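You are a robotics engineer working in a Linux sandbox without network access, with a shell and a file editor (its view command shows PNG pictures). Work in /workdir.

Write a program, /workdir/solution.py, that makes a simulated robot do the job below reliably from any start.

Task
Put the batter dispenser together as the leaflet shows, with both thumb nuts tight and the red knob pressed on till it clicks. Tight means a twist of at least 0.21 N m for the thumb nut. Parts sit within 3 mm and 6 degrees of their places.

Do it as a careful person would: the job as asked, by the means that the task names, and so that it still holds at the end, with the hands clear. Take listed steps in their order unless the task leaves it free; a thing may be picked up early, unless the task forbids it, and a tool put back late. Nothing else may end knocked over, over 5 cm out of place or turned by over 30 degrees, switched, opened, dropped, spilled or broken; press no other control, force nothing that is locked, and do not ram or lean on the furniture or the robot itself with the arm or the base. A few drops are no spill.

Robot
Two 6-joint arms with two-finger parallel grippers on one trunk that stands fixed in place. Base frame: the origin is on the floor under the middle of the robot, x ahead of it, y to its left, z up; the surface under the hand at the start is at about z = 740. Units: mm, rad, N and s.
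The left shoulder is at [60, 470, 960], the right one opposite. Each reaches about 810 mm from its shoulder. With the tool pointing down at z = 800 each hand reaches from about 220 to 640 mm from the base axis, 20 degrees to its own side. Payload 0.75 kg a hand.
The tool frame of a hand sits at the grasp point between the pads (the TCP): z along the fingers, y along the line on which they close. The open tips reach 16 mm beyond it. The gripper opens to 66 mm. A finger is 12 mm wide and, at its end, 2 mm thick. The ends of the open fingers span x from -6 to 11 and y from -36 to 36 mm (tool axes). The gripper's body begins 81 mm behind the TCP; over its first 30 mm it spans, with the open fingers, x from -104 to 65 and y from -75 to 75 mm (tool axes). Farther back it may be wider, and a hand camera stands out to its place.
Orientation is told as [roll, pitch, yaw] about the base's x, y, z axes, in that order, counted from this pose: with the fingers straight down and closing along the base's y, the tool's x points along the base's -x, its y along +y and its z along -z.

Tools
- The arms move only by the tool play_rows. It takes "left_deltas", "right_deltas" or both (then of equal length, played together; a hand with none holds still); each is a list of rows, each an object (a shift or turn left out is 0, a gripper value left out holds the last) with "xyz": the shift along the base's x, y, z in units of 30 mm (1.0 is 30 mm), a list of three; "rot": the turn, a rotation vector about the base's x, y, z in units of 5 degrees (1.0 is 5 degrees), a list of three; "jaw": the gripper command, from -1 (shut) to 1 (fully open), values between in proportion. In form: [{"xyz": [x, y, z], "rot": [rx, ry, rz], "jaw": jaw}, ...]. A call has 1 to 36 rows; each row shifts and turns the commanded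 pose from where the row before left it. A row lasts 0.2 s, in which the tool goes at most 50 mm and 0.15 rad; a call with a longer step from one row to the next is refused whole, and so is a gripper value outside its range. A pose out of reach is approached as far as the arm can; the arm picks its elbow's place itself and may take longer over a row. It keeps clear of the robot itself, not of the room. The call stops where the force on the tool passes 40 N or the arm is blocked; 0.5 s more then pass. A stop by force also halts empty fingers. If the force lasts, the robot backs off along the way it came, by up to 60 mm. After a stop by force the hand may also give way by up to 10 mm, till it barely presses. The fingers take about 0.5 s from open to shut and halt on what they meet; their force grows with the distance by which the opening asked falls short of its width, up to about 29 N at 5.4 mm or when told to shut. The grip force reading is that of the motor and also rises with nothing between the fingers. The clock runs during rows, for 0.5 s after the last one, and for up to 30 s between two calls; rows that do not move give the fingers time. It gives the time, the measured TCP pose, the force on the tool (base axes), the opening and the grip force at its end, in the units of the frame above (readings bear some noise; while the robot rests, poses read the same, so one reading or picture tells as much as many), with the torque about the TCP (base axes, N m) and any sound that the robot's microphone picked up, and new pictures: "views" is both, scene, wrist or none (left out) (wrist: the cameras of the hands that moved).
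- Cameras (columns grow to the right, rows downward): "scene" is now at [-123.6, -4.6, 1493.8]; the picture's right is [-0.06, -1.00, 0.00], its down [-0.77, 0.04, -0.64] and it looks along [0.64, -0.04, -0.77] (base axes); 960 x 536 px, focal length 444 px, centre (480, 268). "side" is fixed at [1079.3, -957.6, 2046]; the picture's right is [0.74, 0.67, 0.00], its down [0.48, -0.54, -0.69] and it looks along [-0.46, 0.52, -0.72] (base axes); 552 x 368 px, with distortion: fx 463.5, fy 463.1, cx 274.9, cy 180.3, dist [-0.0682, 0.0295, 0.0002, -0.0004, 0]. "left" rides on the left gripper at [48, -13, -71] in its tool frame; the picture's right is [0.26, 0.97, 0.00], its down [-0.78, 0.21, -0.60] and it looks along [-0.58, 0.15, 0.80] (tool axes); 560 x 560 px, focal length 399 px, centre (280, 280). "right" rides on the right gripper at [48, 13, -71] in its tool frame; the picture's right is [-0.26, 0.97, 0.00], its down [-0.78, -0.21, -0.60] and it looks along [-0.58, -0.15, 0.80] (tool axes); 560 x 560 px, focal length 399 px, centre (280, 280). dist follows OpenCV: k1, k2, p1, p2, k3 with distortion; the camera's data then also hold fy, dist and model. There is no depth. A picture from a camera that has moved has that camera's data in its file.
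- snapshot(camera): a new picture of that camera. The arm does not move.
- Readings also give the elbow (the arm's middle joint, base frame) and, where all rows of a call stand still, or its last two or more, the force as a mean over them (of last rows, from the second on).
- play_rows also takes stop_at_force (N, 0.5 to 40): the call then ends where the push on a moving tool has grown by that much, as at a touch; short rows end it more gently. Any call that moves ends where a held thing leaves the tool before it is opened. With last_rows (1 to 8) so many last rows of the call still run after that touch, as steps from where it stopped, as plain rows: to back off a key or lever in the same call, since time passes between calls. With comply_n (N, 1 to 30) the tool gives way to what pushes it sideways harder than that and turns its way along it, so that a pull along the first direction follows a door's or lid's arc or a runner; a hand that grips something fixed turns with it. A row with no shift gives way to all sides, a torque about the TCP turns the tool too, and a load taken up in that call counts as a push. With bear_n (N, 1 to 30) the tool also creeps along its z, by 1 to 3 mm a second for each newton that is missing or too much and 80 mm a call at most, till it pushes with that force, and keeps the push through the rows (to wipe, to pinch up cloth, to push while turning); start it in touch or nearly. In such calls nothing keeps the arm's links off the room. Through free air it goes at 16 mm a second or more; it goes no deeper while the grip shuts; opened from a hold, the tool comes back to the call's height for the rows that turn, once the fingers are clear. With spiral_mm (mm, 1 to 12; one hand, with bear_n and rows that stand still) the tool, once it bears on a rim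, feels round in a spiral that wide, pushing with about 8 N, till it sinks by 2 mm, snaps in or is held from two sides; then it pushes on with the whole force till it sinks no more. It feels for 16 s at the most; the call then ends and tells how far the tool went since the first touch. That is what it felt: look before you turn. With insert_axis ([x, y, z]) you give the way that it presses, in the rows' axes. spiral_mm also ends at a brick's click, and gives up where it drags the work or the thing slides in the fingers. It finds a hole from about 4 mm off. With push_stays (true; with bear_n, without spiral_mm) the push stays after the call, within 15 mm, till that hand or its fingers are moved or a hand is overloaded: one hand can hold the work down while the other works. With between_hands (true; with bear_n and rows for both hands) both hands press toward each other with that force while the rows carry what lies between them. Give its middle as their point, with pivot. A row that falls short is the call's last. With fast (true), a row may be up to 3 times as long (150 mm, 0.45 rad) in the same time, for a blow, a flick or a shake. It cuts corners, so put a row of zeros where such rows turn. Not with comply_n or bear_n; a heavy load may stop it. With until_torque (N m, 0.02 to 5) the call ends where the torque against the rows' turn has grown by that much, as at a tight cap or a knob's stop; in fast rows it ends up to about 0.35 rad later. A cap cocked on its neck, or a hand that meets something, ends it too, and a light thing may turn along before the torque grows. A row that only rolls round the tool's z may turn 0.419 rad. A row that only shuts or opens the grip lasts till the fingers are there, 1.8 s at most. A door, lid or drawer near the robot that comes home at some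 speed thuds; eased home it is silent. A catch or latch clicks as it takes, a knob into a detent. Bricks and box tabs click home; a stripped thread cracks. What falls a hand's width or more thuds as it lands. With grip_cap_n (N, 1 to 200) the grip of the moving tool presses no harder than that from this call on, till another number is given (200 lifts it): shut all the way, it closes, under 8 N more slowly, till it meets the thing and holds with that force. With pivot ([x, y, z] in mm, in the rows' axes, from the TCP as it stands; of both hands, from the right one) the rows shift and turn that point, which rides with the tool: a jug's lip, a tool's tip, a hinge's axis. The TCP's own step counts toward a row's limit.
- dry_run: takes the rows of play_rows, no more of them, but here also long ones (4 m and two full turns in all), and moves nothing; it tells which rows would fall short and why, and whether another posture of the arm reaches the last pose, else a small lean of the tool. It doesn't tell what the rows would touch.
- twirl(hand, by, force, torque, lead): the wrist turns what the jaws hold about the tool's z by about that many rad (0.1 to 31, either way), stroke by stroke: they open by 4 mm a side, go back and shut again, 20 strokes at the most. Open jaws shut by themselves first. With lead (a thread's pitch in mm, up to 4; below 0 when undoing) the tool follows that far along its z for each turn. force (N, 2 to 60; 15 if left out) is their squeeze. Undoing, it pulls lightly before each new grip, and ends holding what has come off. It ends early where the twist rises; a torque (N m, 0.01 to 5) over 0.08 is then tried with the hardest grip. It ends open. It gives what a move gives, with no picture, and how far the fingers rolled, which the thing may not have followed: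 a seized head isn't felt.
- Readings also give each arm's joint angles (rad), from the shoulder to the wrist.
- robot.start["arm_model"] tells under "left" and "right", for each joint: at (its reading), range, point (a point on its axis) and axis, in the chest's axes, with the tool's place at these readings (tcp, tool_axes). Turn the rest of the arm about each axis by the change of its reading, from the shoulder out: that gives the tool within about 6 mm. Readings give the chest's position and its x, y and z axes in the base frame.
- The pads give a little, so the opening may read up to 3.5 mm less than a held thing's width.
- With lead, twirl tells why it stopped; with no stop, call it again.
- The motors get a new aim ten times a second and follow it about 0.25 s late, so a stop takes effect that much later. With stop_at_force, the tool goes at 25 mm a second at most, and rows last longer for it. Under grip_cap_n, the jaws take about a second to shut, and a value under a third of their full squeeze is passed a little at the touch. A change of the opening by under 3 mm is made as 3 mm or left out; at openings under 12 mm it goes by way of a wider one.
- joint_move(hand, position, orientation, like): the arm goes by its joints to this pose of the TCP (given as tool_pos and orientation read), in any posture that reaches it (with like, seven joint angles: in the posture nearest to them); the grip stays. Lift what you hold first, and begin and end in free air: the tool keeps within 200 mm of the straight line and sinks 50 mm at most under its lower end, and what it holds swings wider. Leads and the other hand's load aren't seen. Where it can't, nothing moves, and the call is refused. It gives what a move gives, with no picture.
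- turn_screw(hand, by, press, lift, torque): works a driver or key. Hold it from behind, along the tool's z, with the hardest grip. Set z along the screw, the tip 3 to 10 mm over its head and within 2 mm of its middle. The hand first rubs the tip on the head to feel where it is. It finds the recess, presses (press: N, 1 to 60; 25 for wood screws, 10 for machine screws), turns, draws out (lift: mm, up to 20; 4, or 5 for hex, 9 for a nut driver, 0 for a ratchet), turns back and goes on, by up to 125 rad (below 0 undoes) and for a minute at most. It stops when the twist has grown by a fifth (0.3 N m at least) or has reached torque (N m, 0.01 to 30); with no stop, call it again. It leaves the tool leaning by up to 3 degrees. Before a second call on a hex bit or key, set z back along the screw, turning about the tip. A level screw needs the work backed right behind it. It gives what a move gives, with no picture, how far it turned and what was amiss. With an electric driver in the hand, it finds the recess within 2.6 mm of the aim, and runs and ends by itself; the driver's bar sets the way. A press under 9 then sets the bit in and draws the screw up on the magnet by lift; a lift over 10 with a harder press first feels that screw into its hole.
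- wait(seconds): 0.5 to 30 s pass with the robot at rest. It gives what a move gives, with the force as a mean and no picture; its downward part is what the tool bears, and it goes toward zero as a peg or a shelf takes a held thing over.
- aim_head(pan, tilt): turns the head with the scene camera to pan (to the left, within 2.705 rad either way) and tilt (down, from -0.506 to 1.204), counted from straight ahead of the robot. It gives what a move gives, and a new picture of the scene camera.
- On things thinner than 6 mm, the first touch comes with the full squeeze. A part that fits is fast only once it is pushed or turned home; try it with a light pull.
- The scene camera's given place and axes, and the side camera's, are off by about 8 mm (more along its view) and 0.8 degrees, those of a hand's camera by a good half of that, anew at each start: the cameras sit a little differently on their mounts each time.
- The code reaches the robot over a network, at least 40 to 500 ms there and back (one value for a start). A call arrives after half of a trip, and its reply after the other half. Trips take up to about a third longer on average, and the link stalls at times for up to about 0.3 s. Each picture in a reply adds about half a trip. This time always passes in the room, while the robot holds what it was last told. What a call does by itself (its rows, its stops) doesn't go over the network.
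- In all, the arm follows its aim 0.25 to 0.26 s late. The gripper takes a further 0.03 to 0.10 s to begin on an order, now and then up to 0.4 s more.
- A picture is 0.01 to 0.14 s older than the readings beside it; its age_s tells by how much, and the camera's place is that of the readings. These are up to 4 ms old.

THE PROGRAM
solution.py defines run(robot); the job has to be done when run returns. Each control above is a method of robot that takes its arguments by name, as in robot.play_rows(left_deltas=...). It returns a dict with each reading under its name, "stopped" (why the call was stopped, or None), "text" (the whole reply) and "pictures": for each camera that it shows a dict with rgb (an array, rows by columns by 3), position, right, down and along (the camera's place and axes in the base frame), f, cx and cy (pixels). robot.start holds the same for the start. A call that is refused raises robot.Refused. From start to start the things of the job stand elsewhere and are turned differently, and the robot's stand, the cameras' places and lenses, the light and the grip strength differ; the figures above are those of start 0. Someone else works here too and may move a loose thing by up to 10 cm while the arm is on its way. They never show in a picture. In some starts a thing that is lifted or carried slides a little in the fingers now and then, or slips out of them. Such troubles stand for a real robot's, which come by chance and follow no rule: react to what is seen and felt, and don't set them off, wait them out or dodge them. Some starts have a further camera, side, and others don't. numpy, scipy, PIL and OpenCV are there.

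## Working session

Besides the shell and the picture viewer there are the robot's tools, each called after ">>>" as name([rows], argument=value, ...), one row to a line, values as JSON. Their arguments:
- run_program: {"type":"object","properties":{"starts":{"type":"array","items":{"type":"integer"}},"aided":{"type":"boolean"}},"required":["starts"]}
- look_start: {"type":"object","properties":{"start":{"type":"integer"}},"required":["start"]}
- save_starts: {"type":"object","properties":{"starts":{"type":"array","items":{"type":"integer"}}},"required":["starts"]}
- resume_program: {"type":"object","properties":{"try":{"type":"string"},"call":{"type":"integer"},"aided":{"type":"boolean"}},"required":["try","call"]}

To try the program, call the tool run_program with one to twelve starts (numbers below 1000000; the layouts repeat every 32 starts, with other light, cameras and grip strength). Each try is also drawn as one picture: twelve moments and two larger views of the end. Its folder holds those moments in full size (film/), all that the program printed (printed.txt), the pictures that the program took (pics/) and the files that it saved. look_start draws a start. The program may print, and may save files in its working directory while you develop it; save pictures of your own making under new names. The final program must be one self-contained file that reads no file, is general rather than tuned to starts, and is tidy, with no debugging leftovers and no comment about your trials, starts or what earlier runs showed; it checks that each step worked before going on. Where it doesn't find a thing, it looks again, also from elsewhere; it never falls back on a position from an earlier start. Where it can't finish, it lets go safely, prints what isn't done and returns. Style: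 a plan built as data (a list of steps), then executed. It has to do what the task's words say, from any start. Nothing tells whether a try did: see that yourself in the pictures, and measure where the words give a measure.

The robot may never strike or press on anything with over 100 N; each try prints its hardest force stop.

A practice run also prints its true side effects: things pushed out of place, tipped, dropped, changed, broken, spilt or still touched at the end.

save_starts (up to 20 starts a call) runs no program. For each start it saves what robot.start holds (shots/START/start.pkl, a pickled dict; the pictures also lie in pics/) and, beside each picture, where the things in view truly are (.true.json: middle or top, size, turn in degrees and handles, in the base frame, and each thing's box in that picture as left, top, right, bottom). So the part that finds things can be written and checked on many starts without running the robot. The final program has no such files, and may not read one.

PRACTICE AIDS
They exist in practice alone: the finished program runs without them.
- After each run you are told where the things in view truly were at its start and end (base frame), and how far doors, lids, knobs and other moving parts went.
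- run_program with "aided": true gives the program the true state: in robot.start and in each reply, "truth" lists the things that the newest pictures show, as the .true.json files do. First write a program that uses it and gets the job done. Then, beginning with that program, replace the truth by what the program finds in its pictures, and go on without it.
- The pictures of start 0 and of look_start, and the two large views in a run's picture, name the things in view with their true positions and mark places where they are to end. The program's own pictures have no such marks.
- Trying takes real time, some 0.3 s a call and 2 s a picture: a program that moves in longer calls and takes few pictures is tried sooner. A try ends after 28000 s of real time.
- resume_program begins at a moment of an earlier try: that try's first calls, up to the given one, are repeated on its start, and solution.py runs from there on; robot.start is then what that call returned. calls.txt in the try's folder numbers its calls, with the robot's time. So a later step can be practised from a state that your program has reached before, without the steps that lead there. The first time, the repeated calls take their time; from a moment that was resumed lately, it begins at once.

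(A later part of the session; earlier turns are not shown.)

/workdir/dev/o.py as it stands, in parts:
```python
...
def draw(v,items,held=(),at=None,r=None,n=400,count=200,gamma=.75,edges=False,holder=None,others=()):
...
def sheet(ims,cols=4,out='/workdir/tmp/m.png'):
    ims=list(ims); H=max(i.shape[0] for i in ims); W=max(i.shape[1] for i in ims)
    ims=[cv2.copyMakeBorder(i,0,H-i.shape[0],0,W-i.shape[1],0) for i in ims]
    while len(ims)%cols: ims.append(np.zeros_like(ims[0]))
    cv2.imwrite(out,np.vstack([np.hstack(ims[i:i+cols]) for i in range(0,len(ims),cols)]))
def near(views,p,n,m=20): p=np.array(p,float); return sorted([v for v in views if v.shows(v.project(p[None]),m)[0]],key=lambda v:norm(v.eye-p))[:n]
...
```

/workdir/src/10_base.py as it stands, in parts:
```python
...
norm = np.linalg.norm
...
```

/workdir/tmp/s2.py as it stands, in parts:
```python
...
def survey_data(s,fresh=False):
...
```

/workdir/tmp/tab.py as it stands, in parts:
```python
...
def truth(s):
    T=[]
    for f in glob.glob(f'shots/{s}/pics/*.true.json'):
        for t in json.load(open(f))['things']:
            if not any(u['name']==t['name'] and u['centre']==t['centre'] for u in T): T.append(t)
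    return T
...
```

```bash
cd /workdir; cat src/60_cell.py src/65_eyes.py src/70_skills.py
```

```text
# ---------------------------------------------------------------- the two arms at the workplace

def note(*words):
    pass


class Cell:
    """The arms, the things and the moves that are planned among them."""

    def __init__(self, robot):
        self.bench = Bench(robot)
        self.arms, self.things = self.bench.arms, []
        self.fixtures, self.backdrop = unseen_points(), []

    def held(self, arm):
        return next((thing for thing in self.things if thing.arm is arm), None)

    def load(self, arm):
        thing = self.held(arm)
        return thing and (thing.shape, thing.pose)

    def scenery(self, without=()):
        """Shapes and poses of the things whose places are known."""
        return [(t.shape, t.world) for t in self.things if t.pose is not None and t not in without]

    def screens(self, *without):
        """What may stand between a camera and the things left out."""
        return self.scenery(without) + self.backdrop

    def clutter(self, arm=None, without=(), more=()):
        """What is in an arm's way; with no arm named, the other one counts as parked."""
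        platform = grid(np.arange(0, 190, 12), np.arange(-420, 420, 12), [835])
        shapes = self.scenery([*without, *(thing for thing in self.things if thing.arm)]) + list(more)
        points = [self.fixtures, carry(self.arms[0].stand, platform)] + [carry(pose, s.skin) for s, pose in shapes]
        balls = arm and arm_balls(arm.other, arm.other.q, arm.other.opening, self.load(arm.other))
        return Clutter(np.vstack(points), balls)

    def way_to(self, arm, T, opening=None):
        goal = arm.joints(T)
        if arm.links.room(goal) < -0.04:
            return None
        return self.clutter(arm).route(arm, goal, max(arm.opening, opening or 0), self.load(arm))

    def travel(self, arm, T, opening=None, way=None):
        """Takes the tool to T by a free way; the other arm makes room if it has to."""
        way = way or self.way_to(arm, T, opening)
        if way is None and self.park(arm.other):
            way = self.way_to(arm, T, opening)
        if way is None:
            raise Trouble(f"the {arm.name} arm has no free way")
        for stop in way:
            if not arm.follow([stop], opening=opening):
                raise Trouble(f"the {arm.name} arm was stopped on its way")

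    def park(self, arm):
        """Takes an arm to its resting place, if there is a way; tells whether it moved."""
        way = norm(gap(arm.tool, arm.rest)[:3]) > 30 and self.way_to(arm, arm.rest)
        if way:
            self.travel(arm, arm.rest, way=way)
        return bool(way)

    def strain(self, arm, poses, opening, clutter, rise, back=45):
        """How awkward each tool pose is to work at; infinite where it cannot be done.

        The tool must also be free `rise` above the pose and `back` behind it.
        """
        flat, which = np.unique(poses.reshape(-1, 16).round(3) + 0, axis=0, return_inverse=True)
        T = flat.reshape(-1, 4, 4)
        stages = [T, raised(T, rise / 2), raised(T, rise), T @ frame([0, 0, -back / 2]), T @ frame([0, 0, -back])]
        q = arm.joints(np.stack(stages, 1))
        room, cost = arm.links.room(q).min(1), np.full(len(T), np.inf)
        ok = (room > 0.02) & (T[:, 2, 2] < 0.2)
        if ok.any():
            clear = clutter.clearance(arm, q[ok], opening).min(1)
            lean = np.degrees(np.arccos(np.clip(-T[ok, 2, 2], -1, 1)))
            backward = np.degrees(np.arcsin(np.clip(T[ok, 2, 0], 0, 1)))
            cost[ok] = (np.where(clear > 1, 6 / np.maximum(clear, 1), np.inf) + (lean / 45) ** 2 + backward / 30
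                        + 8 * np.maximum(0.25 - room[ok], 0) + 0.1 * q[ok, 0, 5] ** 2 + 0.3 * q[ok, 0, 3] ** 2)
        return cost[which].reshape(poses.shape[:-2])

    def vantages(self, arm, points, apart=(), nearest=130):
        """The best tool poses for seeing the points, from another side than the eyes `apart`."""
        view, centre, other = arm.first_view, points.mean(0), arm.other
        heading, lean, far = grid(ROUND, [-20, 0, 15, 30, 45, 60], nearest * np.array([1, 1.3, 1.65, 2.1])).T
        aim = view.rays([280, 170]) @ view.tools[arm][:3, :3]
        R = pointing(heading, lean)
        T = frame(centre - far[:, None] * (R @ aim) - R @ view.mount[:3, 3], R)
        T = T[arm.links.room(arm.joints(T)) > 0.06]
        T = T[self.clutter(arm).clearance(arm, arm.joints(T), 66) > 24] if len(T) else T
        if len(T) == 0:
            return []
        eyes = carry(T, view.mount[:3, 3])
        near = points + 14 * unit(eyes[:, None] - points)
        covered = hidden(near.reshape(-1, 3), np.repeat(eyes, len(points), 0), self.scenery(),
                         arm_balls(other, other.q, other.opening)).reshape(len(T), -1)
        seen = view.shows(view.project(carry(view.tools[arm] @ inverse(T), points)), 50) & ~covered
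        ways = unit(eyes - centre)
        cost = (norm(eyes - centre, axis=1) / 150 + 4 * (1 - seen.mean(1)) + 3 * (ways[:, 2] - 0.7) ** 2
                + 0.2 * norm(arm.joints(T) - arm.q, axis=1))
        for eye in apart:
            cost += 1.5 * (ways @ unit(eye - centre)) ** 2
        return [T[i] for i in np.argsort(cost)[:2] if seen[i].any()]

    def watch(self, arm, points, apart=(), nearest=130):
        """Points an empty hand's camera at the points; gives its view in a list, empty if there is none."""
        for T in self.vantages(arm, np.atleast_2d(points), apart, nearest):
            if norm(gap(T, arm.tool)) > 7 or arm.opening < 60:
                way = self.way_to(arm, T, 66)
                if way is None:
                    continue
                self.travel(arm, T, 66, way)
            return [arm.look()]
        return []

    def withdraw(self, arm):
        """Draws the hand straight away from whatever it is close to."""
        clutter, T, choices = self.clutter(arm), arm.tool, []
        for up, back in grid([0, 20, 45], [0, 25, 45, 70])[1:]:
            end = raised(T, up) @ frame([0, 0, -back])
            path = arm.line(T, end)
            if arm.links.room(path).min() > -0.04:
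                clear = clutter.clearance(arm, path, arm.opening, self.load(arm))
                choices.append((3 * min(clear.min(), 4) + min(clear[-1], 18) - 0.05 * (up + back), len(choices), end))
        if choices:
            arm.slide(max(choices)[2], 12)

# ---------------------------------------------------------------- finding things

# Poses of the left tool (x, y, z, heading, lean, roll), mirrored for the right, that between
# them show the whole table and work every joint through its range.
SURVEY = [(300, 300, 965, -10, 0, 0), (240, 360, 965, 60, -15, 60), (240, 120, 965, 0, 40, 0), (240, 0, 965, 30, 40, 0),
          (300, 60, 965, -20, 10, 0), (300, 0, 965, -75, -10, 0), (400, 40, 965, -110, -10, 0), (400, 140, 965, -50, 15, 0),
          (540, 240, 965, -90, -15, 0), (480, 120, 965, 60, -15, 0), (540, 240, 1000, 60, -15, 0),
          (540, 360, 965, -120, 40, 0), (540, 420, 965, -120, -15, 30), (300, 360, 965, -60, 40, 0)]


class Eyes(Cell):
    """Finds out where things are."""

    def tour(self):
        """Views of the whole table from well above it, with each hand in turn."""
        views = []
        for arm in self.arms:
            self.park(arm.other)
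            side = np.sign(arm.links.shoulder[1])
            for x, y, z, heading, lean, roll in SURVEY:
                T = frame([x, side * y, z], pointing(side * heading, lean) @ spin(side * roll))
                way = self.way_to(arm, T, 66)
                if way:
                    self.travel(arm, T, 66, way)
                    views.append(arm.look())
        return views

    def survey(self, views):
        """Calibrates the arms by the views, and finds the workplace, whose frame is used from then on."""
        doubt = calibrate(views, self.arms)
        pose = sweep(WORKPLACE, np.eye(4), grid(np.arange(-100, 160, 6), np.arange(-200, 220, 6), [0]), views)
        workplace = fit(Guess(WORKPLACE, pose, [5, 5, 3, 0.5, 0.5, 1]), views)
        note("workplace", workplace.pose[:3, 3], workplace.score, doubt.reshape(2, -1)[:, 6:9].max())
        if workplace.score < 0.5:
            raise Trouble("the workplace is not to be seen")
        for arm in self.arms:
            arm.stand = inverse(workplace.pose) @ arm.stand
        for view in views:
            view.locate()
        leaflet = sweep(LEAFLET, LEAFLET_POSE, grid([0], np.arange(-140, 120, 2), [0]), views)
        self.fixtures, self.backdrop = fixture_points(leaflet[1, 3] - 214), [(LEAFLET, leaflet)]
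        note("leaflet", leaflet[1, 3])

    def table_spots(self, fallen):
        """Where a loose thing's middle may be: on the table, a board or the rack, and after a fall on the base."""
        spots = grid(np.arange(228, 670, 4), np.arange(-376, 344, 4))
        spots = spots[(spots[:, 0] < 590) | (spots[:, 1] < self.backdrop[0][1][1, 3] - 210)]
        rack = spots[(abs(spots - [310, -25]) < [34, 44]).all(1)]
        spots = np.vstack([np.c_[spots, ground(spots)], np.insert(rack, 2, TABLE + 10, 1)])
        for base in (thing for thing in self.things if thing.name == "base" and thing.pose is not None):
            on_base = (abs(carry(inverse(base.pose), spots)[:, :2]) < [94, 54]).all(1)
            spots[on_base, 2] = TABLE + 14
            spots = spots[~on_base | fallen]
        return spots

    def overlaps(self, guess):
        """Whether a guess is where a known thing is."""
        points = carry(guess.pose, guess.shape.corners)
        return any((cKDTree(carry(pose, shape.skin)).query(points)[0] < 4.5).mean() > 0.4 for shape, pose in self.scenery())

    def candidates(self, kind, views, spots, fallen):
        """Fitted guesses, each with its views, at the few spots where a kind of part seems to lie."""
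        shape, rests, others = kind.shape, kind.fallen if fallen else kind.usual, self.screens()
        spots = spots[(spots[:, :2] % (8 if shape.radius > 90 else 4) == 0).all(1)]
        scores, ways = scan(shape, rests, spots, views, others, 2 + shape.radius / 50), rests[:, 2, 2].round(2)
        for way in np.unique(ways):
            best = scores[ways == way].max(0)
            for _ in range(4):
                spot = best.argmax()
                if best[spot] < max(0.35, 0.68 * scores.max()):
                    break
                best[norm(spots - spots[spot], axis=1) < 20] = 0
                guess = loose_guess(shape, frame(spots[spot]) @ rests[ways == way][scores[ways == way, spot].argmax()], 2.5, 3.5)
                near = best_views(views, guess, others, 5)
                yield fit(guess, near, others), near
                note("   maybe", [n for n in KINDS if KINDS[n] is kind][0], scores[ways == way, spot].max(), guess.score, guess.seen, show(guess.pose @ guess.pivot))

    def find(self, things, views, spots, fallen=False):
        """Seeks the things at the spots, and gives a pose to each that the views show."""
        found = [pair for kind in dict.fromkeys(t.kind for t in things) for pair in self.candidates(kind, views, spots, fallen)]
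        for guess, near in sorted(found, key=lambda pair: -pair[0].score - 0.03 * pair[0].pose[2, 2]):
            thing = next((thing for thing in things if thing.pose is None and thing.shape is guess.shape), None)
            if thing and guess.score > 0.5 and not self.overlaps(guess):
                thing.pose, thing.views = guess.pose, near
                note("found", thing.name, guess.score, show(guess.pose @ guess.pivot))

    def refit(self, thing, views, scales=(1, 3, 9), good=0.35):
        """Fits a thing to the views, searching ever wider; tells whether it was seen."""
        best = None
        for scale in scales:
            guess = fit(thing.guess(scale), views, self.screens(thing))
            if best is None or guess.merit > best.merit + 0.05 * best.seen + 3:
                best, chosen = guess, scale
            if best.score > 0.85:
                break
        if best.score > good:
            thing.pose = best.pose
        note("refit", thing.name, chosen, best.moved, best.doubt, best.score, best.seen)
        return best.score > good

    def confirm(self, thing, view):
        """Makes sure from a new view that a loose thing is still where it was, and betters its pose."""
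        before = thing.pose
        if not self.refit(thing, [view], (1, 3), 0.45):
            thing.lose()
            raise Trouble(f"the {thing.name} is no longer where it was")
        alone, thing.pose = thing.guess(), before
        both = fit(thing.guess(), thing.views[-3:] + [view], self.screens(thing))
        agrees = judge(both, [view], self.screens(thing)) > judge(alone, [view], self.screens(thing)) - 0.15
        thing.pose, thing.views = (both.pose, thing.views + [view]) if agrees else (alone.pose, [view])


# ---------------------------------------------------------------- picking up and moving parts

class Hands(Eyes):
    """Gets a part into a hand, in a grip in which it can be put in its place."""

    def carry_costs(self, thing, arm, start, ends, rise, clutter):
        """The strain of taking the thing from `start` to each of the `ends` (rows) in each grip (columns)."""
        kind, costs = thing.kind, np.full((len(ends), len(thing.kind.grips)), np.inf)
        take = self.strain(arm, start @ kind.grips, kind.opening, clutter, 30) + kind.costs
        usable = np.isfinite(take)
        if usable.any():
            put = self.strain(arm, ends[:, None] @ kind.grips[usable], kind.opening - 4, clutter, rise)
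            costs[:, usable] = take[usable] + put
        return costs

    def best_carry(self, thing, start, end, rise, clutter):
        """The strain, arm and grip of the easiest direct carry."""
        choices = []
        for arm in self.arms:
            costs = self.carry_costs(thing, arm, start, end @ thing.kind.turns, rise, clutter).min(0)
            choices.append((costs.min(), arm, thing.kind.grips[costs.argmin()]))
        return min(choices, key=lambda choice: choice[0])

    def free_spots(self, thing, clutter):
        """Poses in which the thing could be left standing, the handiest first."""
        reach = norm(thing.shape.skin[:, :2], axis=1).max()
        spots = grid(np.arange(262, 570, 22), np.arange(-300, 260, 22))
        rim = spots[:, None] + (reach + 6) * spin(ROUND[::2])[:, :2, 0] * [0.2 if thing.name == "bar" else 1, 1]
        spots = np.c_[spots, ground(spots)][np.ptp(ground(rim), axis=1) == 0]
        tall = clutter.tree.data[clutter.tree.data[:, 2] > TABLE + 8.5]
        room = cKDTree(tall[:, :2]).query(spots[:, :2])[0] - min(reach, 55)
        spots, room = spots[room > 16], room[room > 16]
        far = sum(norm(spots - arm.root[:3, 3] - arm.links.shoulder, axis=1) ** 2 for arm in self.arms) ** 0.5
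        chosen = []
        for spot in spots[np.argsort(far - 4 * np.minimum(room, 40))]:
            if all(norm(spot - other) > 50 for other in chosen):
                chosen.append(spot)
        return frame(np.reshape(chosen, (-1, 3)), spin(90.0))

    def relay(self, thing, end, rise, later=()):
        """Sets the thing down where it can be carried to `end` from, also with the shapes `later` in place."""
        now, then = self.clutter(without=[thing]), self.clutter(without=[thing], more=later)
        lying = about(0, np.pi / 2)
        for rest in [np.eye(4)] + [frame(thing.shape.radius_flat * UP, lying)] * (tilt_of(thing.world) > 110):
            best = (np.inf,)
            for count, spot in enumerate(self.free_spots(thing, then)[:16]):
                if count >= 5 and best[0] < 7:
                    break
                cost, arm, grip = self.best_carry(thing, thing.pose, spot @ rest, 30, now)
                if cost < best[0] and rest[2, 2] == 1:
                    cost += self.best_carry(thing, spot, end, rise, then)[0]
                best = min(best, (cost, arm, grip, spot @ rest), key=lambda choice: choice[0])
            if best[0] < np.inf:
                note("relay", thing.name, best[0], best[1].name, best[3][:3, 3])
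                self.pick(thing, *best[1:3])
                return self.leave(thing, best[3])
        raise Trouble(f"the {thing.name} cannot be reached")

    def pick(self, thing, arm, grip):
        self.park(arm.other)
        self.travel(arm, thing.pose @ grip @ frame([0, 0, -45]), thing.kind.opening)
        self.confirm(thing, arm.look())
        T = thing.pose @ grip
        for back, within in [(20, 1.5), (0, 1.2)]:
            if not arm.slide(T @ frame([0, 0, -back]), 8):
                raise Trouble(f"the hand met something near the {thing.name}")
            arm.settle(T @ frame([0, 0, -back]), within, 2)
        before = arm.tool
        width = arm.grip(0, thing.kind.force)
        note("gripped", thing.name, width, gap(before, T))
        if abs(width - thing.kind.width + 0.5) > 3:
            arm.grip(thing.kind.opening)
            self.withdraw(arm)
            thing.lose()
            raise Trouble(f"the fingers missed the {thing.name}")
        thing.pose, thing.arm, thing.views = inverse(before) @ thing.pose, arm, []
        thing.pose[1, 3] -= carry(thing.pose, carry(grip, PAD))[1]
        lifted = thing.centre[2] + 30
        for _ in range(3):
            arm.slide(raised(arm.tool, lifted - thing.centre[2]), 6)
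            self.feel(thing)
            self.refit(thing, [arm.look()], (1.7, 4, 10))
            if thing.centre[2] > lifted - 5:
                break

    def feel(self, thing):
        """Makes sure that the thing is still between the fingers."""
        if thing.arm.opening < max(thing.kind.width - 6, 1.5):
            thing.lose()
            raise Trouble(f"the {thing.name} slipped from the fingers")

    def best_end(self, thing, end, rise):
        """Of the poses that look like `end`, the one that the held thing is most easily brought to, if any."""
        ends, clutter = end @ thing.kind.turns, self.clutter()
        costs = self.strain(thing.arm, ends @ inverse(thing.pose), thing.kind.opening - 4, clutter, rise, 25)
        return ends[costs.argmin()] if costs.min() < np.inf else None

    def leave(self, thing, spot):
        """Stands the held thing on the table."""
        arm, end = thing.arm, self.best_end(thing, spot, 20)
        if end is None:
            raise Trouble(f"the {thing.name} cannot be set down")
        self.travel(arm, raised(end, 25) @ inverse(thing.pose))
        self.feel(thing)
        self.refit(thing, [arm.look()])
        T = end @ inverse(thing.pose)
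        arm.slide(raised(T, 6), 8)
        arm.settle(raised(T, 6), 1, 2)
        arm.slide(raised(T, -2), 1.5, pressing=True)
        self.let_go(thing)
        self.confirm(thing, arm.look())

    def let_go(self, thing):
        arm = thing.arm
        thing.pose, thing.arm = thing.world, None
        arm.grip(thing.kind.opening - 4)
        self.withdraw(arm)

    def fetch(self, thing, end, rise):
        """Gets the thing in hand, by way of the table where need be; gives the pose to bring it to."""
        for _ in range(4):
            if thing.arm is None:
                self.locate(thing)
                cost, arm, grip = self.best_carry(thing, thing.pose, end, rise, self.clutter(without=[thing]))
                note("carry", thing.name, arm.name, cost, grip[:3, 3], np.degrees(np.arccos(-grip[2, 2])))
                if cost == np.inf:
                    self.relay(thing, end, rise)
                    continue
                self.pick(thing, arm, grip)
            chosen = self.best_end(thing, end, rise - 8)
            if chosen is not None:
                return chosen
            self.put_aside(thing)
        raise Trouble(f"no grip on the {thing.name} will do")

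    def put_aside(self, thing):
        """Stands a held thing on any free spot."""
        for spot in self.free_spots(thing, self.clutter()):
            if self.best_end(thing, spot, 20) is not None:
                return self.leave(thing, spot)
        raise Trouble(f"there is no room to set the {thing.name} down")
```

```bash
cd /workdir; cat src/80_build.py dev/tail.py dev/e27.py
```

```text
# ---------------------------------------------------------------- putting parts together

class Gate(NamedTuple):
    """Where a part that is lowered onto its seat first meets its `host`: at the host's `marks`, `height` above the seat."""
    host: str
    height: float
    marks: list


class Seat(NamedTuple):
    """A part's place on the base, and the gates on its way down. It is let go `drop` above that place."""
    part: str
    at: tuple
    gates: list
    drop: float = -2.0
    within: float = 0.7


class Builder(Hands):
    """Does the steps of the plan."""

    def named(self, name):
        return next(thing for thing in self.things if thing.name == name)

    def line_up(self, thing, host, marks, scale=1.0):
        """Looks at a part and its host with both hands, and fits the two to each other."""
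        arm, marks = thing.arm or self.last_arm, carry(host.pose, marks)
        views = [arm.look()]
        for mark in sorted(marks, key=lambda mark: norm(mark - arm.other.tool[:3, 3])):
            near = mark + 8 * unit(views[0].eye - mark)
            eyes = [views[0].eye] if views[0].sees(near[None], self.scenery(), 20)[0] else []
            for _ in range(2 - len(eyes) if len(marks) == 1 else 1):
                views += self.watch(arm.other, mark, eyes)
                eyes.append(views[-1].eye)
        seen = [self.refit(host, views, (1, 4)), self.refit(thing, views, (scale, 4, 10))]
        guesses, others = [host.guess(), thing.guess()], self.screens(thing, host)
        polish(guesses, views, others, marks, reaches=(4, 3, 2, 2))
        for part, guess, found in zip((host, thing), guesses, seen):
            note("  lined", part.name, guess.moved, guess.doubt)
            if found:
                part.pose = guess.pose
        self.last = views
        return seen

    def target(self, seat, host, turned):
        """Where the part is to end: on the base's seat, or wherever the rod that it goes over stands."""
        T = self.named("base").pose @ frame(seat.at) @ turned
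        if host.name == "rod":
            T[:2, 3] = carry(host.pose, ROD_TIP)[:2]
        return T

    def pass_gate(self, thing, seat, gate, turned):
        """Aims the held part at a gate and lowers it through, trying again where it catches."""
        arm, host = thing.arm, self.named(gate.host)

        def entry(height):
            return frame(offset + (gate.height + height) * UP) @ self.target(seat, host, turned)

        def go(height, step, **options):
            arm.slide(entry(height) @ inverse(thing.pose), step, **options)

        for attempt in range(12):
            offset = spin(137.5 * attempt) @ [1.1 * (attempt > 2), 0, 0]
            for _ in range(3):
                before = entry(0) @ inverse(thing.pose)
                self.feel(thing)
                if not all(self.line_up(thing, host, gate.marks)):
                    raise Trouble(f"the {thing.name} or its place is not to be seen")
                change = norm(gap(entry(0) @ inverse(thing.pose), before))
                if change > 15:
                    raise Trouble(f"the {thing.name} has shifted")
                go(7, 8)
                if change < 4:
                    break
            go(3, 8)
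            arm.settle(entry(3) @ inverse(thing.pose), seat.within, 3)
            note("hover", gap(thing.world, entry(0)))
            for depth, needed in [(5, 0.8), (9, 4.2)] if gate.height > 6 else [(5, 1.5)]:
                go(-depth, 1.5, pressing=True)
                note("peck", gap(thing.world, entry(0)), arm.reading("force"))
                if gap(entry(0), thing.world)[2] < needed:
                    break
            else:
                return
            arm.slide(raised(arm.tool, 7), 4)
        raise Trouble(f"the {thing.name} does not go in")

    def mount(self, seat):
        """Takes a loose part to its seat."""
        base, first = self.named("base"), seat.gates[0]
        thing = self.choose(seat)
        end = base.pose @ frame(seat.at)
        turned = inverse(end) @ self.fetch(thing, raised(end, max(seat.drop, 0)), first.height + 16 - max(seat.drop, 0))
        turned[:3, 3] -= max(seat.drop, 0) * UP
        arm = self.last_arm = thing.arm
        self.travel(arm, raised(self.target(seat, self.named(first.host), turned), first.height + 12) @ inverse(thing.pose))
        for gate in seat.gates:
            self.pass_gate(thing, seat, gate, turned)
        host = self.named(gate.host)
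        arm.slide(raised(self.target(seat, host, turned), seat.drop) @ inverse(thing.pose), 2.5, pressing=True)
        self.line_up(thing, host, gate.marks, 1.7)
        off = gap(thing.world, self.target(seat, host, turned))
        note("seated", off)
        if norm(off[:2]) > 4 or off[2] > max(seat.drop, 0) + 4:
            arm.slide(raised(arm.tool, first.height + 12 - off[2]), 5)
            raise Trouble(f"the {thing.name} did not reach its seat")
        self.let_go(thing)
        thing.pose = self.target(seat, host, turned)
        seen = self.line_up(thing, host, gate.marks)[1]
        off = gap(thing.pose, self.target(seat, host, turned))
        note("left", off)
        thing.mounted = True
        if thing.name not in ("rod", "nut", "knob"):
            host.shape = host.shape.plus(thing.shape, np.subtract(seat.at, ROD_SEAT if host.name == "rod" else 0))
            self.things.remove(thing)
        return thing

    def choose(self, seat):
        loose = [thing for thing in self.things if thing.name == seat.part and not thing.mounted]
        return next((thing for thing in loose if thing.arm), loose[0])

    def stroke(self, nut):
        """The arm and the row of tool poses, in the nut's frame, that give the nut the best turn."""
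        clutter, best = self.clutter(without=[nut]), (-np.inf, None, None)
        leans, headings = np.arange(0, 51, 10), np.arange(360, -180, -15)
        grips = holds([12], headings, leans).reshape(len(headings), len(leans), 4, 4).swapaxes(0, 1)
        for arm in self.arms:
            for row, costs in zip(grips, self.strain(arm, nut.pose @ grips, 44, clutter, 10, 30)):
                for start, count in product(range(24), range(4, 12)):
                    merit = min(count, 9) / 2 - costs[start:start + count].max()
                    best = max(best, (merit, arm, row[start:start + count]), key=lambda choice: choice[0])
        if best[1] is None:
            raise Trouble("no hand can turn the nut")
        return best[1:]

    def tighten(self, seat, torque=0.3):
        base = self.named("base")
        nut = min((t for t in self.things if t.name == "nut" and t.mounted), key=lambda t: norm(t.centre - carry(base.pose, seat.at)))
        nut.pose = base.pose @ frame(seat.at)
        arm, grips = self.stroke(nut)
        note("stroke", arm.name, len(grips), np.degrees(np.arccos(-grips[0, 2, 2])))
        self.park(arm.other)
        self.travel(arm, nut.pose @ grips[0] @ frame([0, 0, -30]), 44)
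        stops = 0
        for _ in range(60):
            arm.slide(nut.pose @ grips[0], 8)
            arm.settle(nut.pose @ grips[0], 1.2, 2)
            width, start = arm.grip(0), arm.tool
            sunk = 15 * (len(grips) - 1) / 360
            free = arm.follow(arm.joints(raised(nut.pose, -sunk) @ grips[1:]), pressing=True, until_torque=torque)
            turned = -gap(arm.tool, start)[5]
            note("turn", width, turned, gap(arm.tool, nut.pose @ grips[-1]), arm.reading("wrist_torque"), self.bench.reply["stopped"])
            nut.pose = raised(nut.pose, -min(turned / 360, inverse(base.pose)[2] @ nut.pose[:, 3] - NUT_TIGHT))
            arm.grip(44)
            stops = 0 if free else stops + 1
            if stops == 2:
                break
            arm.follow(arm.joints(nut.pose @ grips[:max(1, int(turned / 15))][::-1]))
        self.withdraw(arm)


ROD_TIP, ROD_SEAT, NUT_TIGHT = (0, 0, 134), (0, 0, 56), 166.8
STUDS = [(-SPAN, 0, 177), (SPAN, 0, 177)]
SEATS = dict(
    cup=Seat("cup", (0, 0, 14), [Gate("base", 4, [(0, 0, 18)])], within=1),
    post0=Seat("post", (-SPAN, 0, 14), [Gate("base", 24, [(-SPAN, 0, 38)])]),
    post1=Seat("post", (SPAN, 0, 14), [Gate("base", 24, [(SPAN, 0, 38)])]),
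    funnel=Seat("funnel", (0, 0, 54), [Gate("base", 26, STUDS)]),
    rod=Seat("rod", ROD_SEAT, [Gate("base", 105, [(0, 0, 165)])], within=3),
    spring=Seat("spring", (0, 0, 128.3), [Gate("rod", 61.7, [ROD_TIP])], drop=6),
    ring=Seat("ring", (0, 0, 128.3), [Gate("rod", 61.7, [ROD_TIP])], drop=6, within=1.2),
    bar=Seat("bar", (0, 0, 159), [Gate("rod", 31, [ROD_TIP]), Gate("base", 18, STUDS)]),
    nut0=Seat("nut", (-SPAN, 0, 173), [Gate("base", 4, STUDS[:1])]),
    nut1=Seat("nut", (SPAN, 0, 173), [Gate("base", 4, STUDS[1:])]),
    knob=Seat("knob", (0, 0, 186), [Gate("rod", 4, [ROD_TIP])]),
)
import pickle, time, traceback
np.set_printoptions(suppress=True,precision=2,linewidth=200)
ERR={1:[[-0.25,-0.25,-0.22,-1.41,-3.58,2.99,-2.85,-1.36,2.45,0.02,0.31,0.08],[-0.41,-0.34,0.22,-0.98,-0.75,1.71,-3.5,0.86,-0.87,0.33,0.41,0.01]]}
class Logged:
    def __init__(s,robot):
        s.robot=robot; s.Refused=robot.Refused; s.start=dict(robot.start); s.log=[]
        s.start.setdefault('arm_model',pickle.load(open('/workdir/tmp/arm_model.pkl','rb'))); s.keep(s.start,'start',{})
        if not all(h in s.start.get('pictures',{}) for h in HANDS):
            s.start['pictures']={h:s.snapshot(camera=h)['pictures'][h] for h in HANDS}
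    def keep(s,r,name,kw):
        d={k:v for k,v in {**(s.log[-1] if name=='snapshot' else {}),**r}.items() if k!='pictures'}; d['control']=name; d['kw']=kw
        d['pictures']={c:{k:(cv2.imencode('.png',v[:,:,::-1])[1] if k=='rgb' else v) for k,v in p.items()} for c,p in (r.get('pictures') or {}).items()}
        s.log.append(d)
    def __getattr__(s,name):
        def call(**kw):
            r=getattr(s.robot,name)(**kw); s.keep(r,name,kw); return r
        return call
def show(T): return np.r_[T[:3,3],yaw_of(T),tilt_of(T)]
def run(robot):
    global LOG
    LOG=Logged(robot)
    try: experiment(LOG)
    except Exception: print(traceback.format_exc()[-1500:])
    finally: pickle.dump(LOG.log,open('log.pkl','wb')); pickle.dump((STATES,{k:vars(s) for k,s in SHAPES.items()}),open('states.pkl','wb')); print('calls',len(LOG.log)-1,'cpu',round(time.process_time()))
STATES=[]; SHAPES={}; CELLS=[]
_init=Cell.__init__
def _hook(s,robot): _init(s,robot); CELLS.append(s)
Cell.__init__=_hook
def note(*w):
    print(f'[{len(LOG.log)-1+BASECALL}]',*[np.round(x,2) if isinstance(x,(float,np.floating)) else x for x in w])
    c=CELLS[-1]
    for t in c.things: SHAPES.setdefault(id(t.shape),t.shape)
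    STATES.append((len(LOG.log)-1,[(a.error.copy(),a.stand.copy()) for a in c.arms],[(t.name,id(t.shape),t.pose.copy(),t.arm and t.arm.name) for t in c.things if t.pose is not None]))
BASECALL=0
NAMES={'dispenser base':'base','batter funnel':'funnel','bridge bar':'bar','drip catcher':'cup','square post':'post','valve rod':'rod','coil spring':'spring','portion ring':'ring','thumb nut':'nut','lift knob':'knob'}
def checkpoint(c,name):
    n=len(LOG.log)-1+BASECALL
    st=dict(call=n,arms=[{k:getattr(a,k) for k in('error','stand','lag','doubt','aim')} for a in c.arms],
        things=[{**{k:v for k,v in vars(t).items() if k not in('kind','shape','views')},'shape':{k:v for k,v in vars(t.shape).items()},'arm':t.arm and t.arm.name} for t in c.things],more={k:v for k,v in vars(c).items() if isinstance(v,(np.ndarray,float,int,str))})
    pickle.dump(st,open(f'cp_{name}.pkl','wb')); print('CHECKPOINT',name,n)
def restore(c,path):
    global BASECALL
    st=pickle.load(open(path,'rb')); BASECALL=st['call']; c.things=[]; vars(c).update(st['more'])
    for a,d in zip(c.arms,st['arms']): vars(a).update(d)
    for d in st['things']:
        t=Thing(d['name']); vars(t).update(d); t.shape=Shape(); vars(t.shape).update(d['shape']); t.arm={a.name:a for a in c.arms}.get(t.arm); c.things.append(t)
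def tell(c,*names,cam='scene'):
    for t in LOG.snapshot(camera=cam).get('truth',[]):
        if any(n in t['name'] for n in names): print('   TRUE',t['name'],t['centre'],t['yaw'],t['tilt'],t['foot_top_z'])
def seeded(robot):
    c=Builder(robot); c.fixtures=fixture_points(-330)
    for a,(e,s) in zip(c.arms,pickle.load(open('/workdir/tmp/cal1.pkl','rb'))): a.error,a.stand=e,s
    for t in robot.start['truth']:
        if t['name'] in NAMES:
            th=Thing(NAMES[t['name']]); th.pose=frame(t['centre'],spin(t['yaw']))@frame(-th.shape.middle); c.things.append(th)
    return c
def get(c,name,k=0): return [t for t in c.things if t.name==name][k]

def overlay(c,name,at,r=45,views=None):
    ims=[]
    for v in views or c.last:
        if at is not None and np.ndim(at)==2: ats=at
        if 'ats' in locals(): at=min(ats,key=lambda p:norm(v.project(p)-[280,170]))
        im=(255*(v.rgb[:,:,::-1]/255.)**.75).astype(np.uint8); n=500
        if r is None: M=np.array([[-560/n,0,559.5],[0,-560/n,559.5]])
        else:
            u=v.project(at); s=r*v.f/norm(v.eye-at); up=v.project(at+[0,0,5])-u; a=np.arctan2(up[0],-up[1]); co,sn=np.cos(a),np.sin(a); k=2*s/n
            M=np.array([[co*k,-sn*k,0],[sn*k,co*k,0]]); M[:,2]=u-M[:,:2]@[n/2,n/2]
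        im=cv2.warpAffine(im,M,(n,n),flags=cv2.INTER_CUBIC|cv2.WARP_INVERSE_MAP); Mi=cv2.invertAffineTransform(M)
        for t in c.things:
            if t.pose is None: continue
            for u in Sight(v,Guess(t.shape,t.pose,[1]*6,arm=t.arm),t.shape.length/3,c.scenery([t])).pixels(t.pose)[0]: cv2.circle(im,tuple(np.round((Mi@[*u,1])*16).clip(-1e6,1e6).astype(int)),9,(0,255,0) if t.arm else (255,0,255),-1,cv2.LINE_AA,4)
        ims.append(im)
    cv2.imwrite(f'o_{name}.png',np.hstack(ims))

TN={v:k for k,v in NAMES.items()}
def experiment(robot):
    c=seeded(robot); L,R=c.arms; base=get(c,'base')
    c.park(R); vs=[]
    for T in(frame([330,60,900],pointing(-50,20)),frame([360,-20,900],pointing(-10,15)),frame([330,250,880],pointing(-90,10))):
        c.travel(L,T); vs.append(L.look())
    c.refit(base,vs[:2],[2]); cup=get(c,'cup'); c.refit(cup,vs[2:],[4]); cup.views=vs[2:]
    def refind(th):
        ts=[t for t in LOG.snapshot(camera='scene')['truth'] if t['name']==TN[th.name]]
        t=min(ts,key=lambda t:norm(t['centre']-th.last_seen)); th.pose=frame(t['centre'],spin(t['yaw']))@frame(-th.shape.middle); note('refound',t)
    c.locate=lambda th: th.pose is None and refind(th)
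    for name,seat in SEATS.items():
        for attempt in range(4):
            try: th=c.mount(seat); break
            except Trouble as e:
                note('TROUBLE',e)
                if attempt==3: raise
        overlay(c,name,carry(base.pose,[seat.at])+[0,0,seat.gates[-1].height],40); tell(c,TN[seat.part],'rod')
        checkpoint(c,name)
        if seat.part=='nut': c.tighten(seat); tell(c,'nut','base'); checkpoint(c,name+'t')
    arm=c.last_arm; knob=get(c,'knob'); rod=get(c,'rod')
    cl=c.clutter(without=[knob]); top=carry(rod.pose,ROD_TIP)+[0,0,19]
    ch=[(co,a,T) for a in c.arms for T,co in zip(*(lambda T:(T,c.strain(a,T,0,cl,10,20)))(frame(top)@holds([0],ROUND,[0,10,20,30],short=8)))]
    co,arm,T=min(ch,key=lambda x:x[0]); note('press',arm.name,co,np.degrees(np.arccos(-T[2,2])))
    c.park(arm.other); c.travel(arm,raised(T,15),0); arm.settle(raised(T,8),1); checkpoint(c,'press')
    for d in range(0,45,5):
        arm.slide(raised(T,-d),2,pressing=True); r=c.bench.reply; note(d,gap(arm.tool,T),arm.reading('force'),r['stopped'],[l for l in r['text'].split('\n') if 'sound' in l or 'click' in l],[k for k in r if 'sound' in k]); tell(c,'knob','base')
        if r['stopped'] or 'click' in r['text']: break
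    arm.slide(raised(T,20),4)
```

```bash
cd /workdir; sleep 420; cat tmp/s4_a.txt tmp/s4_b.txt
```

```text
(no output)
```

```bash
cd /workdir; sleep 120; ps aux | grep s4.py | head; cat tmp/s4_a.txt tmp/s4_b.txt; cat tmp/s2.py; cat dev/o.py; cat tmp/see.py
```

```text
agent     5483  0.0  0.0   4320  2620 ?        S    17:42   0:00 grep s4.py
workplace [ 2.94 -2.93 -0.74] 0.72 0.0
0 | 71s | base 82/0 | funnel 78/0 | bar 88/0 E2.0 | post 69/40 | post 67/40 | rod 79/0 | cup 78/0 | knob 86/59 E2.4 | ring 88/59 | nut 85/60 | nut 78/60 | spring 58/56 E2.3 T82v90
workplace [48.75 -0.8   0.02] 0.76 0.0
2 | 75s | base 81/0 | funnel 76/0 | bar 88/26 | post 72/37 | post 70/37 | rod 84/0 | cup 82/0 | knob 88/58 | ring 88/57 | nut 90/51 | nut 51/51 E208.5 T94v0 | spring 56/56 E523.3 T6v90
workplace [53.04  0.56 -0.71] 0.72 0.0
5 | 72s | base 79/0 | funnel 73/0 | bar 87/0 | post 69/32 | post 66/32 | rod 80/0 | cup 80/0 | knob:?[ 267. -169.  757.] | ring 81/45 | nut 85/60 E2.1 | nut 84/60 | spring 79/50
workplace [-51.51 102.4   -1.72] 0.71 0.0
7 | 64s | base 84/0 | funnel 76/0 | bar 82/0 | post 71/29 | post 65/29 | rod 76/29 | cup 75/0 | knob 54/52 E2.6 T86v24 | ring 89/0 | nut 89/62 | nut 86/62 | spring 76/55 E2.6
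workplace [ 50.19 -52.06  -1.26] 0.77 0.0
10 | 76s | base 84/0 | funnel 73/0 E2.0 | bar 88/0 | post 72/32 | post 67/32 | rod 81/0 | cup 83/0 | knob 93/62 | ring 87/56 | nut 87/68 | nut 79/68 E3.2 | spring 69/48
workplace [42.55 97.38 -1.89] 0.73 0.0
14 | 72s | base 77/0 | funnel 79/0 | bar 78/0 | post 74/35 | post 62/35 E1.8 | rod 69/0 | cup 85/0 | knob 81/53 E2.3 T5v0 | ring 75/56 | nut 89/54 | nut 78/54 | spring 68/61
workplace [ 3.52 49.01  0.66] 0.73 0.0
18 | 67s | base 83/0 | funnel 79/0 | bar 81/0 | post 70/28 | post 63/28 | rod 80/0 | cup 76/0 | knob 79/56 | ring 87/52 | nut 90/72 | nut 74/72 | spring 81/49
workplace [ -9.31 147.41   0.71] 0.75 0.0
21 | 65s | base 83/0 | funnel 76/0 | bar 89/0 | post 63/35 | post 62/35 | rod 74/0 | cup 77/0 | knob 81/65 | ring 91/48 | nut 89/72 | nut 77/72 | spring 71/48
workplace [-52.97   0.78  -0.45] 0.7 0.0
26 | 64s | base 83/0 | funnel 78/0 | bar 92/41 | post 71/31 | post 61/31 | rod 79/0 | cup 88/0 | knob:?[ 267. -324.  754.] | ring 90/0 | nut 91/57 | nut 82/57 | spring 73/0
workplace [ 11.51 -53.47  -1.22] 0.75 0.0
29 | 72s | base 84/0 | funnel 73/0 | bar 89/65 | post 72/35 | post 72/35 | rod 81/33 | cup 84/0 | knob 91/53 | ring 83/62 | nut 87/56 | nut 84/56 | spring 77/55
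workplace [  0.72 -45.08  -0.54] 0.73 0.0
30 | 71s | base 82/0 | funnel 61/0 E2.2 | bar 80/55 | post 69/32 E1.9 | post 65/32 | rod 78/0 E2.0 | cup 79/0 E2.7 | knob 90/0 E2.3 | ring 71/56 | nut 56/54 E4.1 T95v90 | nut:MISSING | spring 71/0
workplace [ 6.53 -0.59 -0.5 ] 0.73 0.0
31 | 68s | base 84/0 | funnel 76/0 | bar 87/0 | post 76/52 | post 76/52 | rod 82/29 | cup 79/32 | knob 90/56 | ring:?[253. -68. 750.] | nut 91/60 | nut 85/60 | spring 74/0
exec(open('dev/o.py').read())
sys.path.insert(0,'tmp'); from tab import truth
def survey_data(s,fresh=False):
    run=[r for r in sorted(glob.glob(f'/workdir/runs/*_start{s}')) if int(r.split('/')[-1][:3])>=30][0]; L=load(run); b=Bench(Dummy(dec(L[0]))); vs=views_of(L,b.arms)[:28]
    f=f'tmp/scal_{s}.pkl'
    if os.path.exists(f) and not fresh:
        for a,e in zip(b.arms,pickle.load(open(f,'rb'))): a.error=e
        for v in vs: v.locate()
    else:
        d=calibrate(vs,b.arms); pickle.dump([a.error for a in b.arms],open(f,'wb'))
    return L,b,vs
if __name__=='__main__':
    for s in (1,6,13,24): L,b,vs=survey_data(s,True)
    print([e for e,_ in pickle.load(open('tmp/cal1.pkl','rb'))])
    sheet([draw(v,[],n=240) for v in vs],7)
import os; os.environ['OMP_NUM_THREADS']='1'; os.environ['OPENBLAS_NUM_THREADS']='1'
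import glob,pickle,time,sys
for f in sorted(glob.glob('/workdir/src/*.py')): exec(compile(open(f).read(),f,'exec'))
np.set_printoptions(suppress=True,precision=2,linewidth=200)
AM=pickle.load(open('/workdir/tmp/arm_model.pkl','rb'))
def load(run):
    run=run if '/' in run else sorted(glob.glob(f'/workdir/runs/{run}*'))[-1]
    return pickle.load(open(run+'/log.pkl','rb'))
def dec(r):
    r=dict(r); r['pictures']={c:{**p,'rgb':cv2.imdecode(p['rgb'],1)[:,:,::-1].copy()} for c,p in r['pictures'].items()}; return r
class Dummy:
    def __init__(s,r): s.start={'arm_model':AM,**r}
ERR={1:[[-0.25,-0.25,-0.22,-1.41,-3.58,2.99,-2.85,-1.36,2.45,0.02,0.31,0.08],[-0.41,-0.34,0.22,-0.98,-0.75,1.71,-3.5,0.86,-0.87,0.33,0.41,0.01]],
22:[[0.01,0.14,0.52,0.58,0.23,0.33,-2.53,2.28,2.49,-0.25,0.16,-0.01],[0.65,0.17,0.35,-0.91,-0.72,-1.2,-1.38,-2.24,-0.13,0.35,-0.09,-0.01]]}
def views_of(L,arms,pick=lambda i,r:i>0):
    out=[]
    for i,r in enumerate(L):
        for a in arms:
            if a.name in r.get('pictures',{}) and pick(i,r):
                v=View(dec(r),a); v.n=i; out.append(v)
    return out
def draw(v,items,held=(),at=None,r=None,n=400,count=200,gamma=.75,edges=False,holder=None,others=()):
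    im=(255*(v.rgb[:,:,::-1]/255.)**gamma).astype(np.uint8)
    if edges:
        v.edge_distance(np.zeros((1,2)),np.ones((1,2))); im[v.distances.min(0)==0]=(0,255,0)
    if at is None: M=np.array([[-560/n,0,559.5],[0,-560/n,559.5]])
    else:
        at=np.array(at,float); u=v.project(at); s=r*v.f/norm(v.eye-at); up=v.project(at+[0,0,5])-u; a=np.arctan2(up[0],-up[1]); c,sn=np.cos(a),np.sin(a); k=2*s/n
        M=np.array([[c*k,-sn*k,0],[sn*k,c*k,0]]); M[:,2]=u-M[:,:2]@[n/2,n/2]
    im=cv2.warpAffine(im,M,(n,n),flags=cv2.INTER_CUBIC|cv2.WARP_INVERSE_MAP); Mi=cv2.invertAffineTransform(M)
    for its,h,col in((items,False,(255,0,255)),(held,True,(0,255,0))):
        for sh,T in its:
            for u in Sight(v,Guess(sh,T,[1]*6,arm=(holder or v.arm) if h else None),count,others).pixels(T)[0]: cv2.circle(im,tuple(np.round((Mi@[*u,1])*16).astype(int)),9,col,-1,cv2.LINE_AA,4)
    cv2.putText(im,f"{getattr(v,'n','')}{v.arm.name[0]}",(3,14),0,.5,(0,255,0),1)
    return im
def sheet(ims,cols=4,out='/workdir/tmp/m.png'):
    ims=list(ims); H=max(i.shape[0] for i in ims); W=max(i.shape[1] for i in ims)
    ims=[cv2.copyMakeBorder(i,0,H-i.shape[0],0,W-i.shape[1],0) for i in ims]
    while len(ims)%cols: ims.append(np.zeros_like(ims[0]))
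    cv2.imwrite(out,np.vstack([np.hstack(ims[i:i+cols]) for i in range(0,len(ims),cols)]))
def near(views,p,n,m=20): p=np.array(p,float); return sorted([v for v in views if v.shows(v.project(p[None]),m)[0]],key=lambda v:norm(v.eye-p))[:n]
def show(T): return np.r_[T[:3,3],yaw_of(T),tilt_of(T)]
"""python3 tmp/see.py RUN call[:thing[:radius]] ... : pictures with the believed state drawn in"""
exec(open('/workdir/dev/o.py').read())
run=sorted(glob.glob(f'/workdir/runs/{sys.argv[1]}*'))[-1]; L=load(run); S,SH=pickle.load(open(run+'/states.pkl','rb'))
b=Bench(Dummy(dec(L[0]))) if 'left' in L[0]['pictures'] else None
if b is None:
    r=dec(L[0]); r['pictures']={**dec(L[1])['pictures'],**dec(L[2])['pictures']}; b=Bench(Dummy(r))
A={a.name:a for a in b.arms}; ims=[]
def shape(k): s=Shape(); vars(s).update(SH[k]); return s
for arg in sys.argv[2:]:
    w=arg.split(':'); lo,_,hi=w[0].partition('-')
    for i in range(int(lo),int(hi or lo)+1):
      for h in A:
        if h not in L[i]['pictures']: continue
        later=[s for s in S if s[0]>=i] or S[-1:]; st=[s for s in later if s[0]==later[0][0]][-1]
        for a,(e,s) in zip(b.arms,st[1]): a.error,a.stand=e,s
        v=View(dec(L[i]),A[h]); v.n=i
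        T=[(n,shape(k),p,A.get(a)) for n,k,p,a in st[2]]; W=[(s,v.anchor(a)@p) for n,s,p,a in T]
        at=r=None
        if len(w)>1:
            c=[carry(P,s.middle if len(w)<4 else [0,0,float(w[3])]) for (n,*_),(s,P) in zip(T,W) if n==w[1]]
            c.sort(key=lambda p:norm(v.project(p)-[280,170])); at=c[0] if c else None; r=float(w[2]) if len(w)>2 else 50
        n=400; im=draw(v,[],at=at,r=r,n=n)
        if at is None: M=np.array([[-560/n,0,559.5],[0,-560/n,559.5]])
        else:
            u=v.project(at); s=r*v.f/norm(v.eye-at); up=v.project(at+[0,0,5])-u; a=np.arctan2(up[0],-up[1]); co,sn=np.cos(a),np.sin(a); k=2*s/n
            M=np.array([[co*k,-sn*k,0],[sn*k,co*k,0]]); M[:,2]=u-M[:,:2]@[n/2,n/2]
        Mi=cv2.invertAffineTransform(M)
        for j,(nm,s,p,a) in enumerate(T):
            for u in Sight(v,Guess(s,p,[1]*6,arm=a),s.length/3.5,W[:j]+W[j+1:]).pixels(p)[0]: cv2.circle(im,tuple(np.round((Mi@[*u,1])*16).clip(-1e6,1e6).astype(int)),9,(0,255,0) if a else (255,0,255),-1,cv2.LINE_AA,4)
        ims.append(im)
sheet(ims,4 if len(ims)>6 or len(ims)==4 else 3 if len(ims)>2 else 2)
```

```bash
cd /workdir; cat > tmp/s5.py <<'EOF'
__name__='x'; exec(open('tmp/s2.py').read())
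ims=[]
for arg in sys.argv[1:]:
    s,name,k=arg.split(':'); s=int(s)
    L,b,vs=survey_data(s)
    t=[t for t in truth(s) if name in t['name']][int(k)]; print(s,t['name'],t['centre'],t['tilt'],t['yaw'])
    p=np.array(t['centre']); vv=near(vs,p,5,5)
    print([ (v.n,round(norm(v.eye-p))) for v in vv])
    row=[draw(v,[],at=p,r=45,n=260) for v in vv]; row+= [np.zeros((260,260,3),np.uint8)]*(5-len(row)); ims+=row
sheet(ims,5)
EOF
python3 tmp/s5.py 2:nut:0 2:nut:1 2:spring:0 7:knob:0 30:nut:0 30:nut:1
```

```text
2 thumb nut [315.0, 237.0, 751.0] 38 -40.0
[(3, 294), (5, 333), (24, 398), (9, 399), (42, 401)]
2 thumb nut [381.0, -172.0, 756.0] 0 -77.0
[(48, 306), (40, 314), (36, 323), (13, 360), (58, 369)]
2 coil spring [512.0, -336.0, 747.0] 90 0.0
[(46, 310), (56, 317), (50, 354), (58, 369), (48, 378)]
7 lift knob [215.0, -197.0, 756.0] 24 -67.0
[(34, 335), (53, 488), (56, 512), (24, 761)]
30 thumb nut [289.0, 234.0, 754.0] 90 -4.0
[(3, 297), (5, 333), (19, 381), (9, 399), (42, 399)]
30 thumb nut [265.0, 92.0, 751.0] 38 -111.0
[(42, 324), (29, 416), (24, 523), (53, 659)]
```

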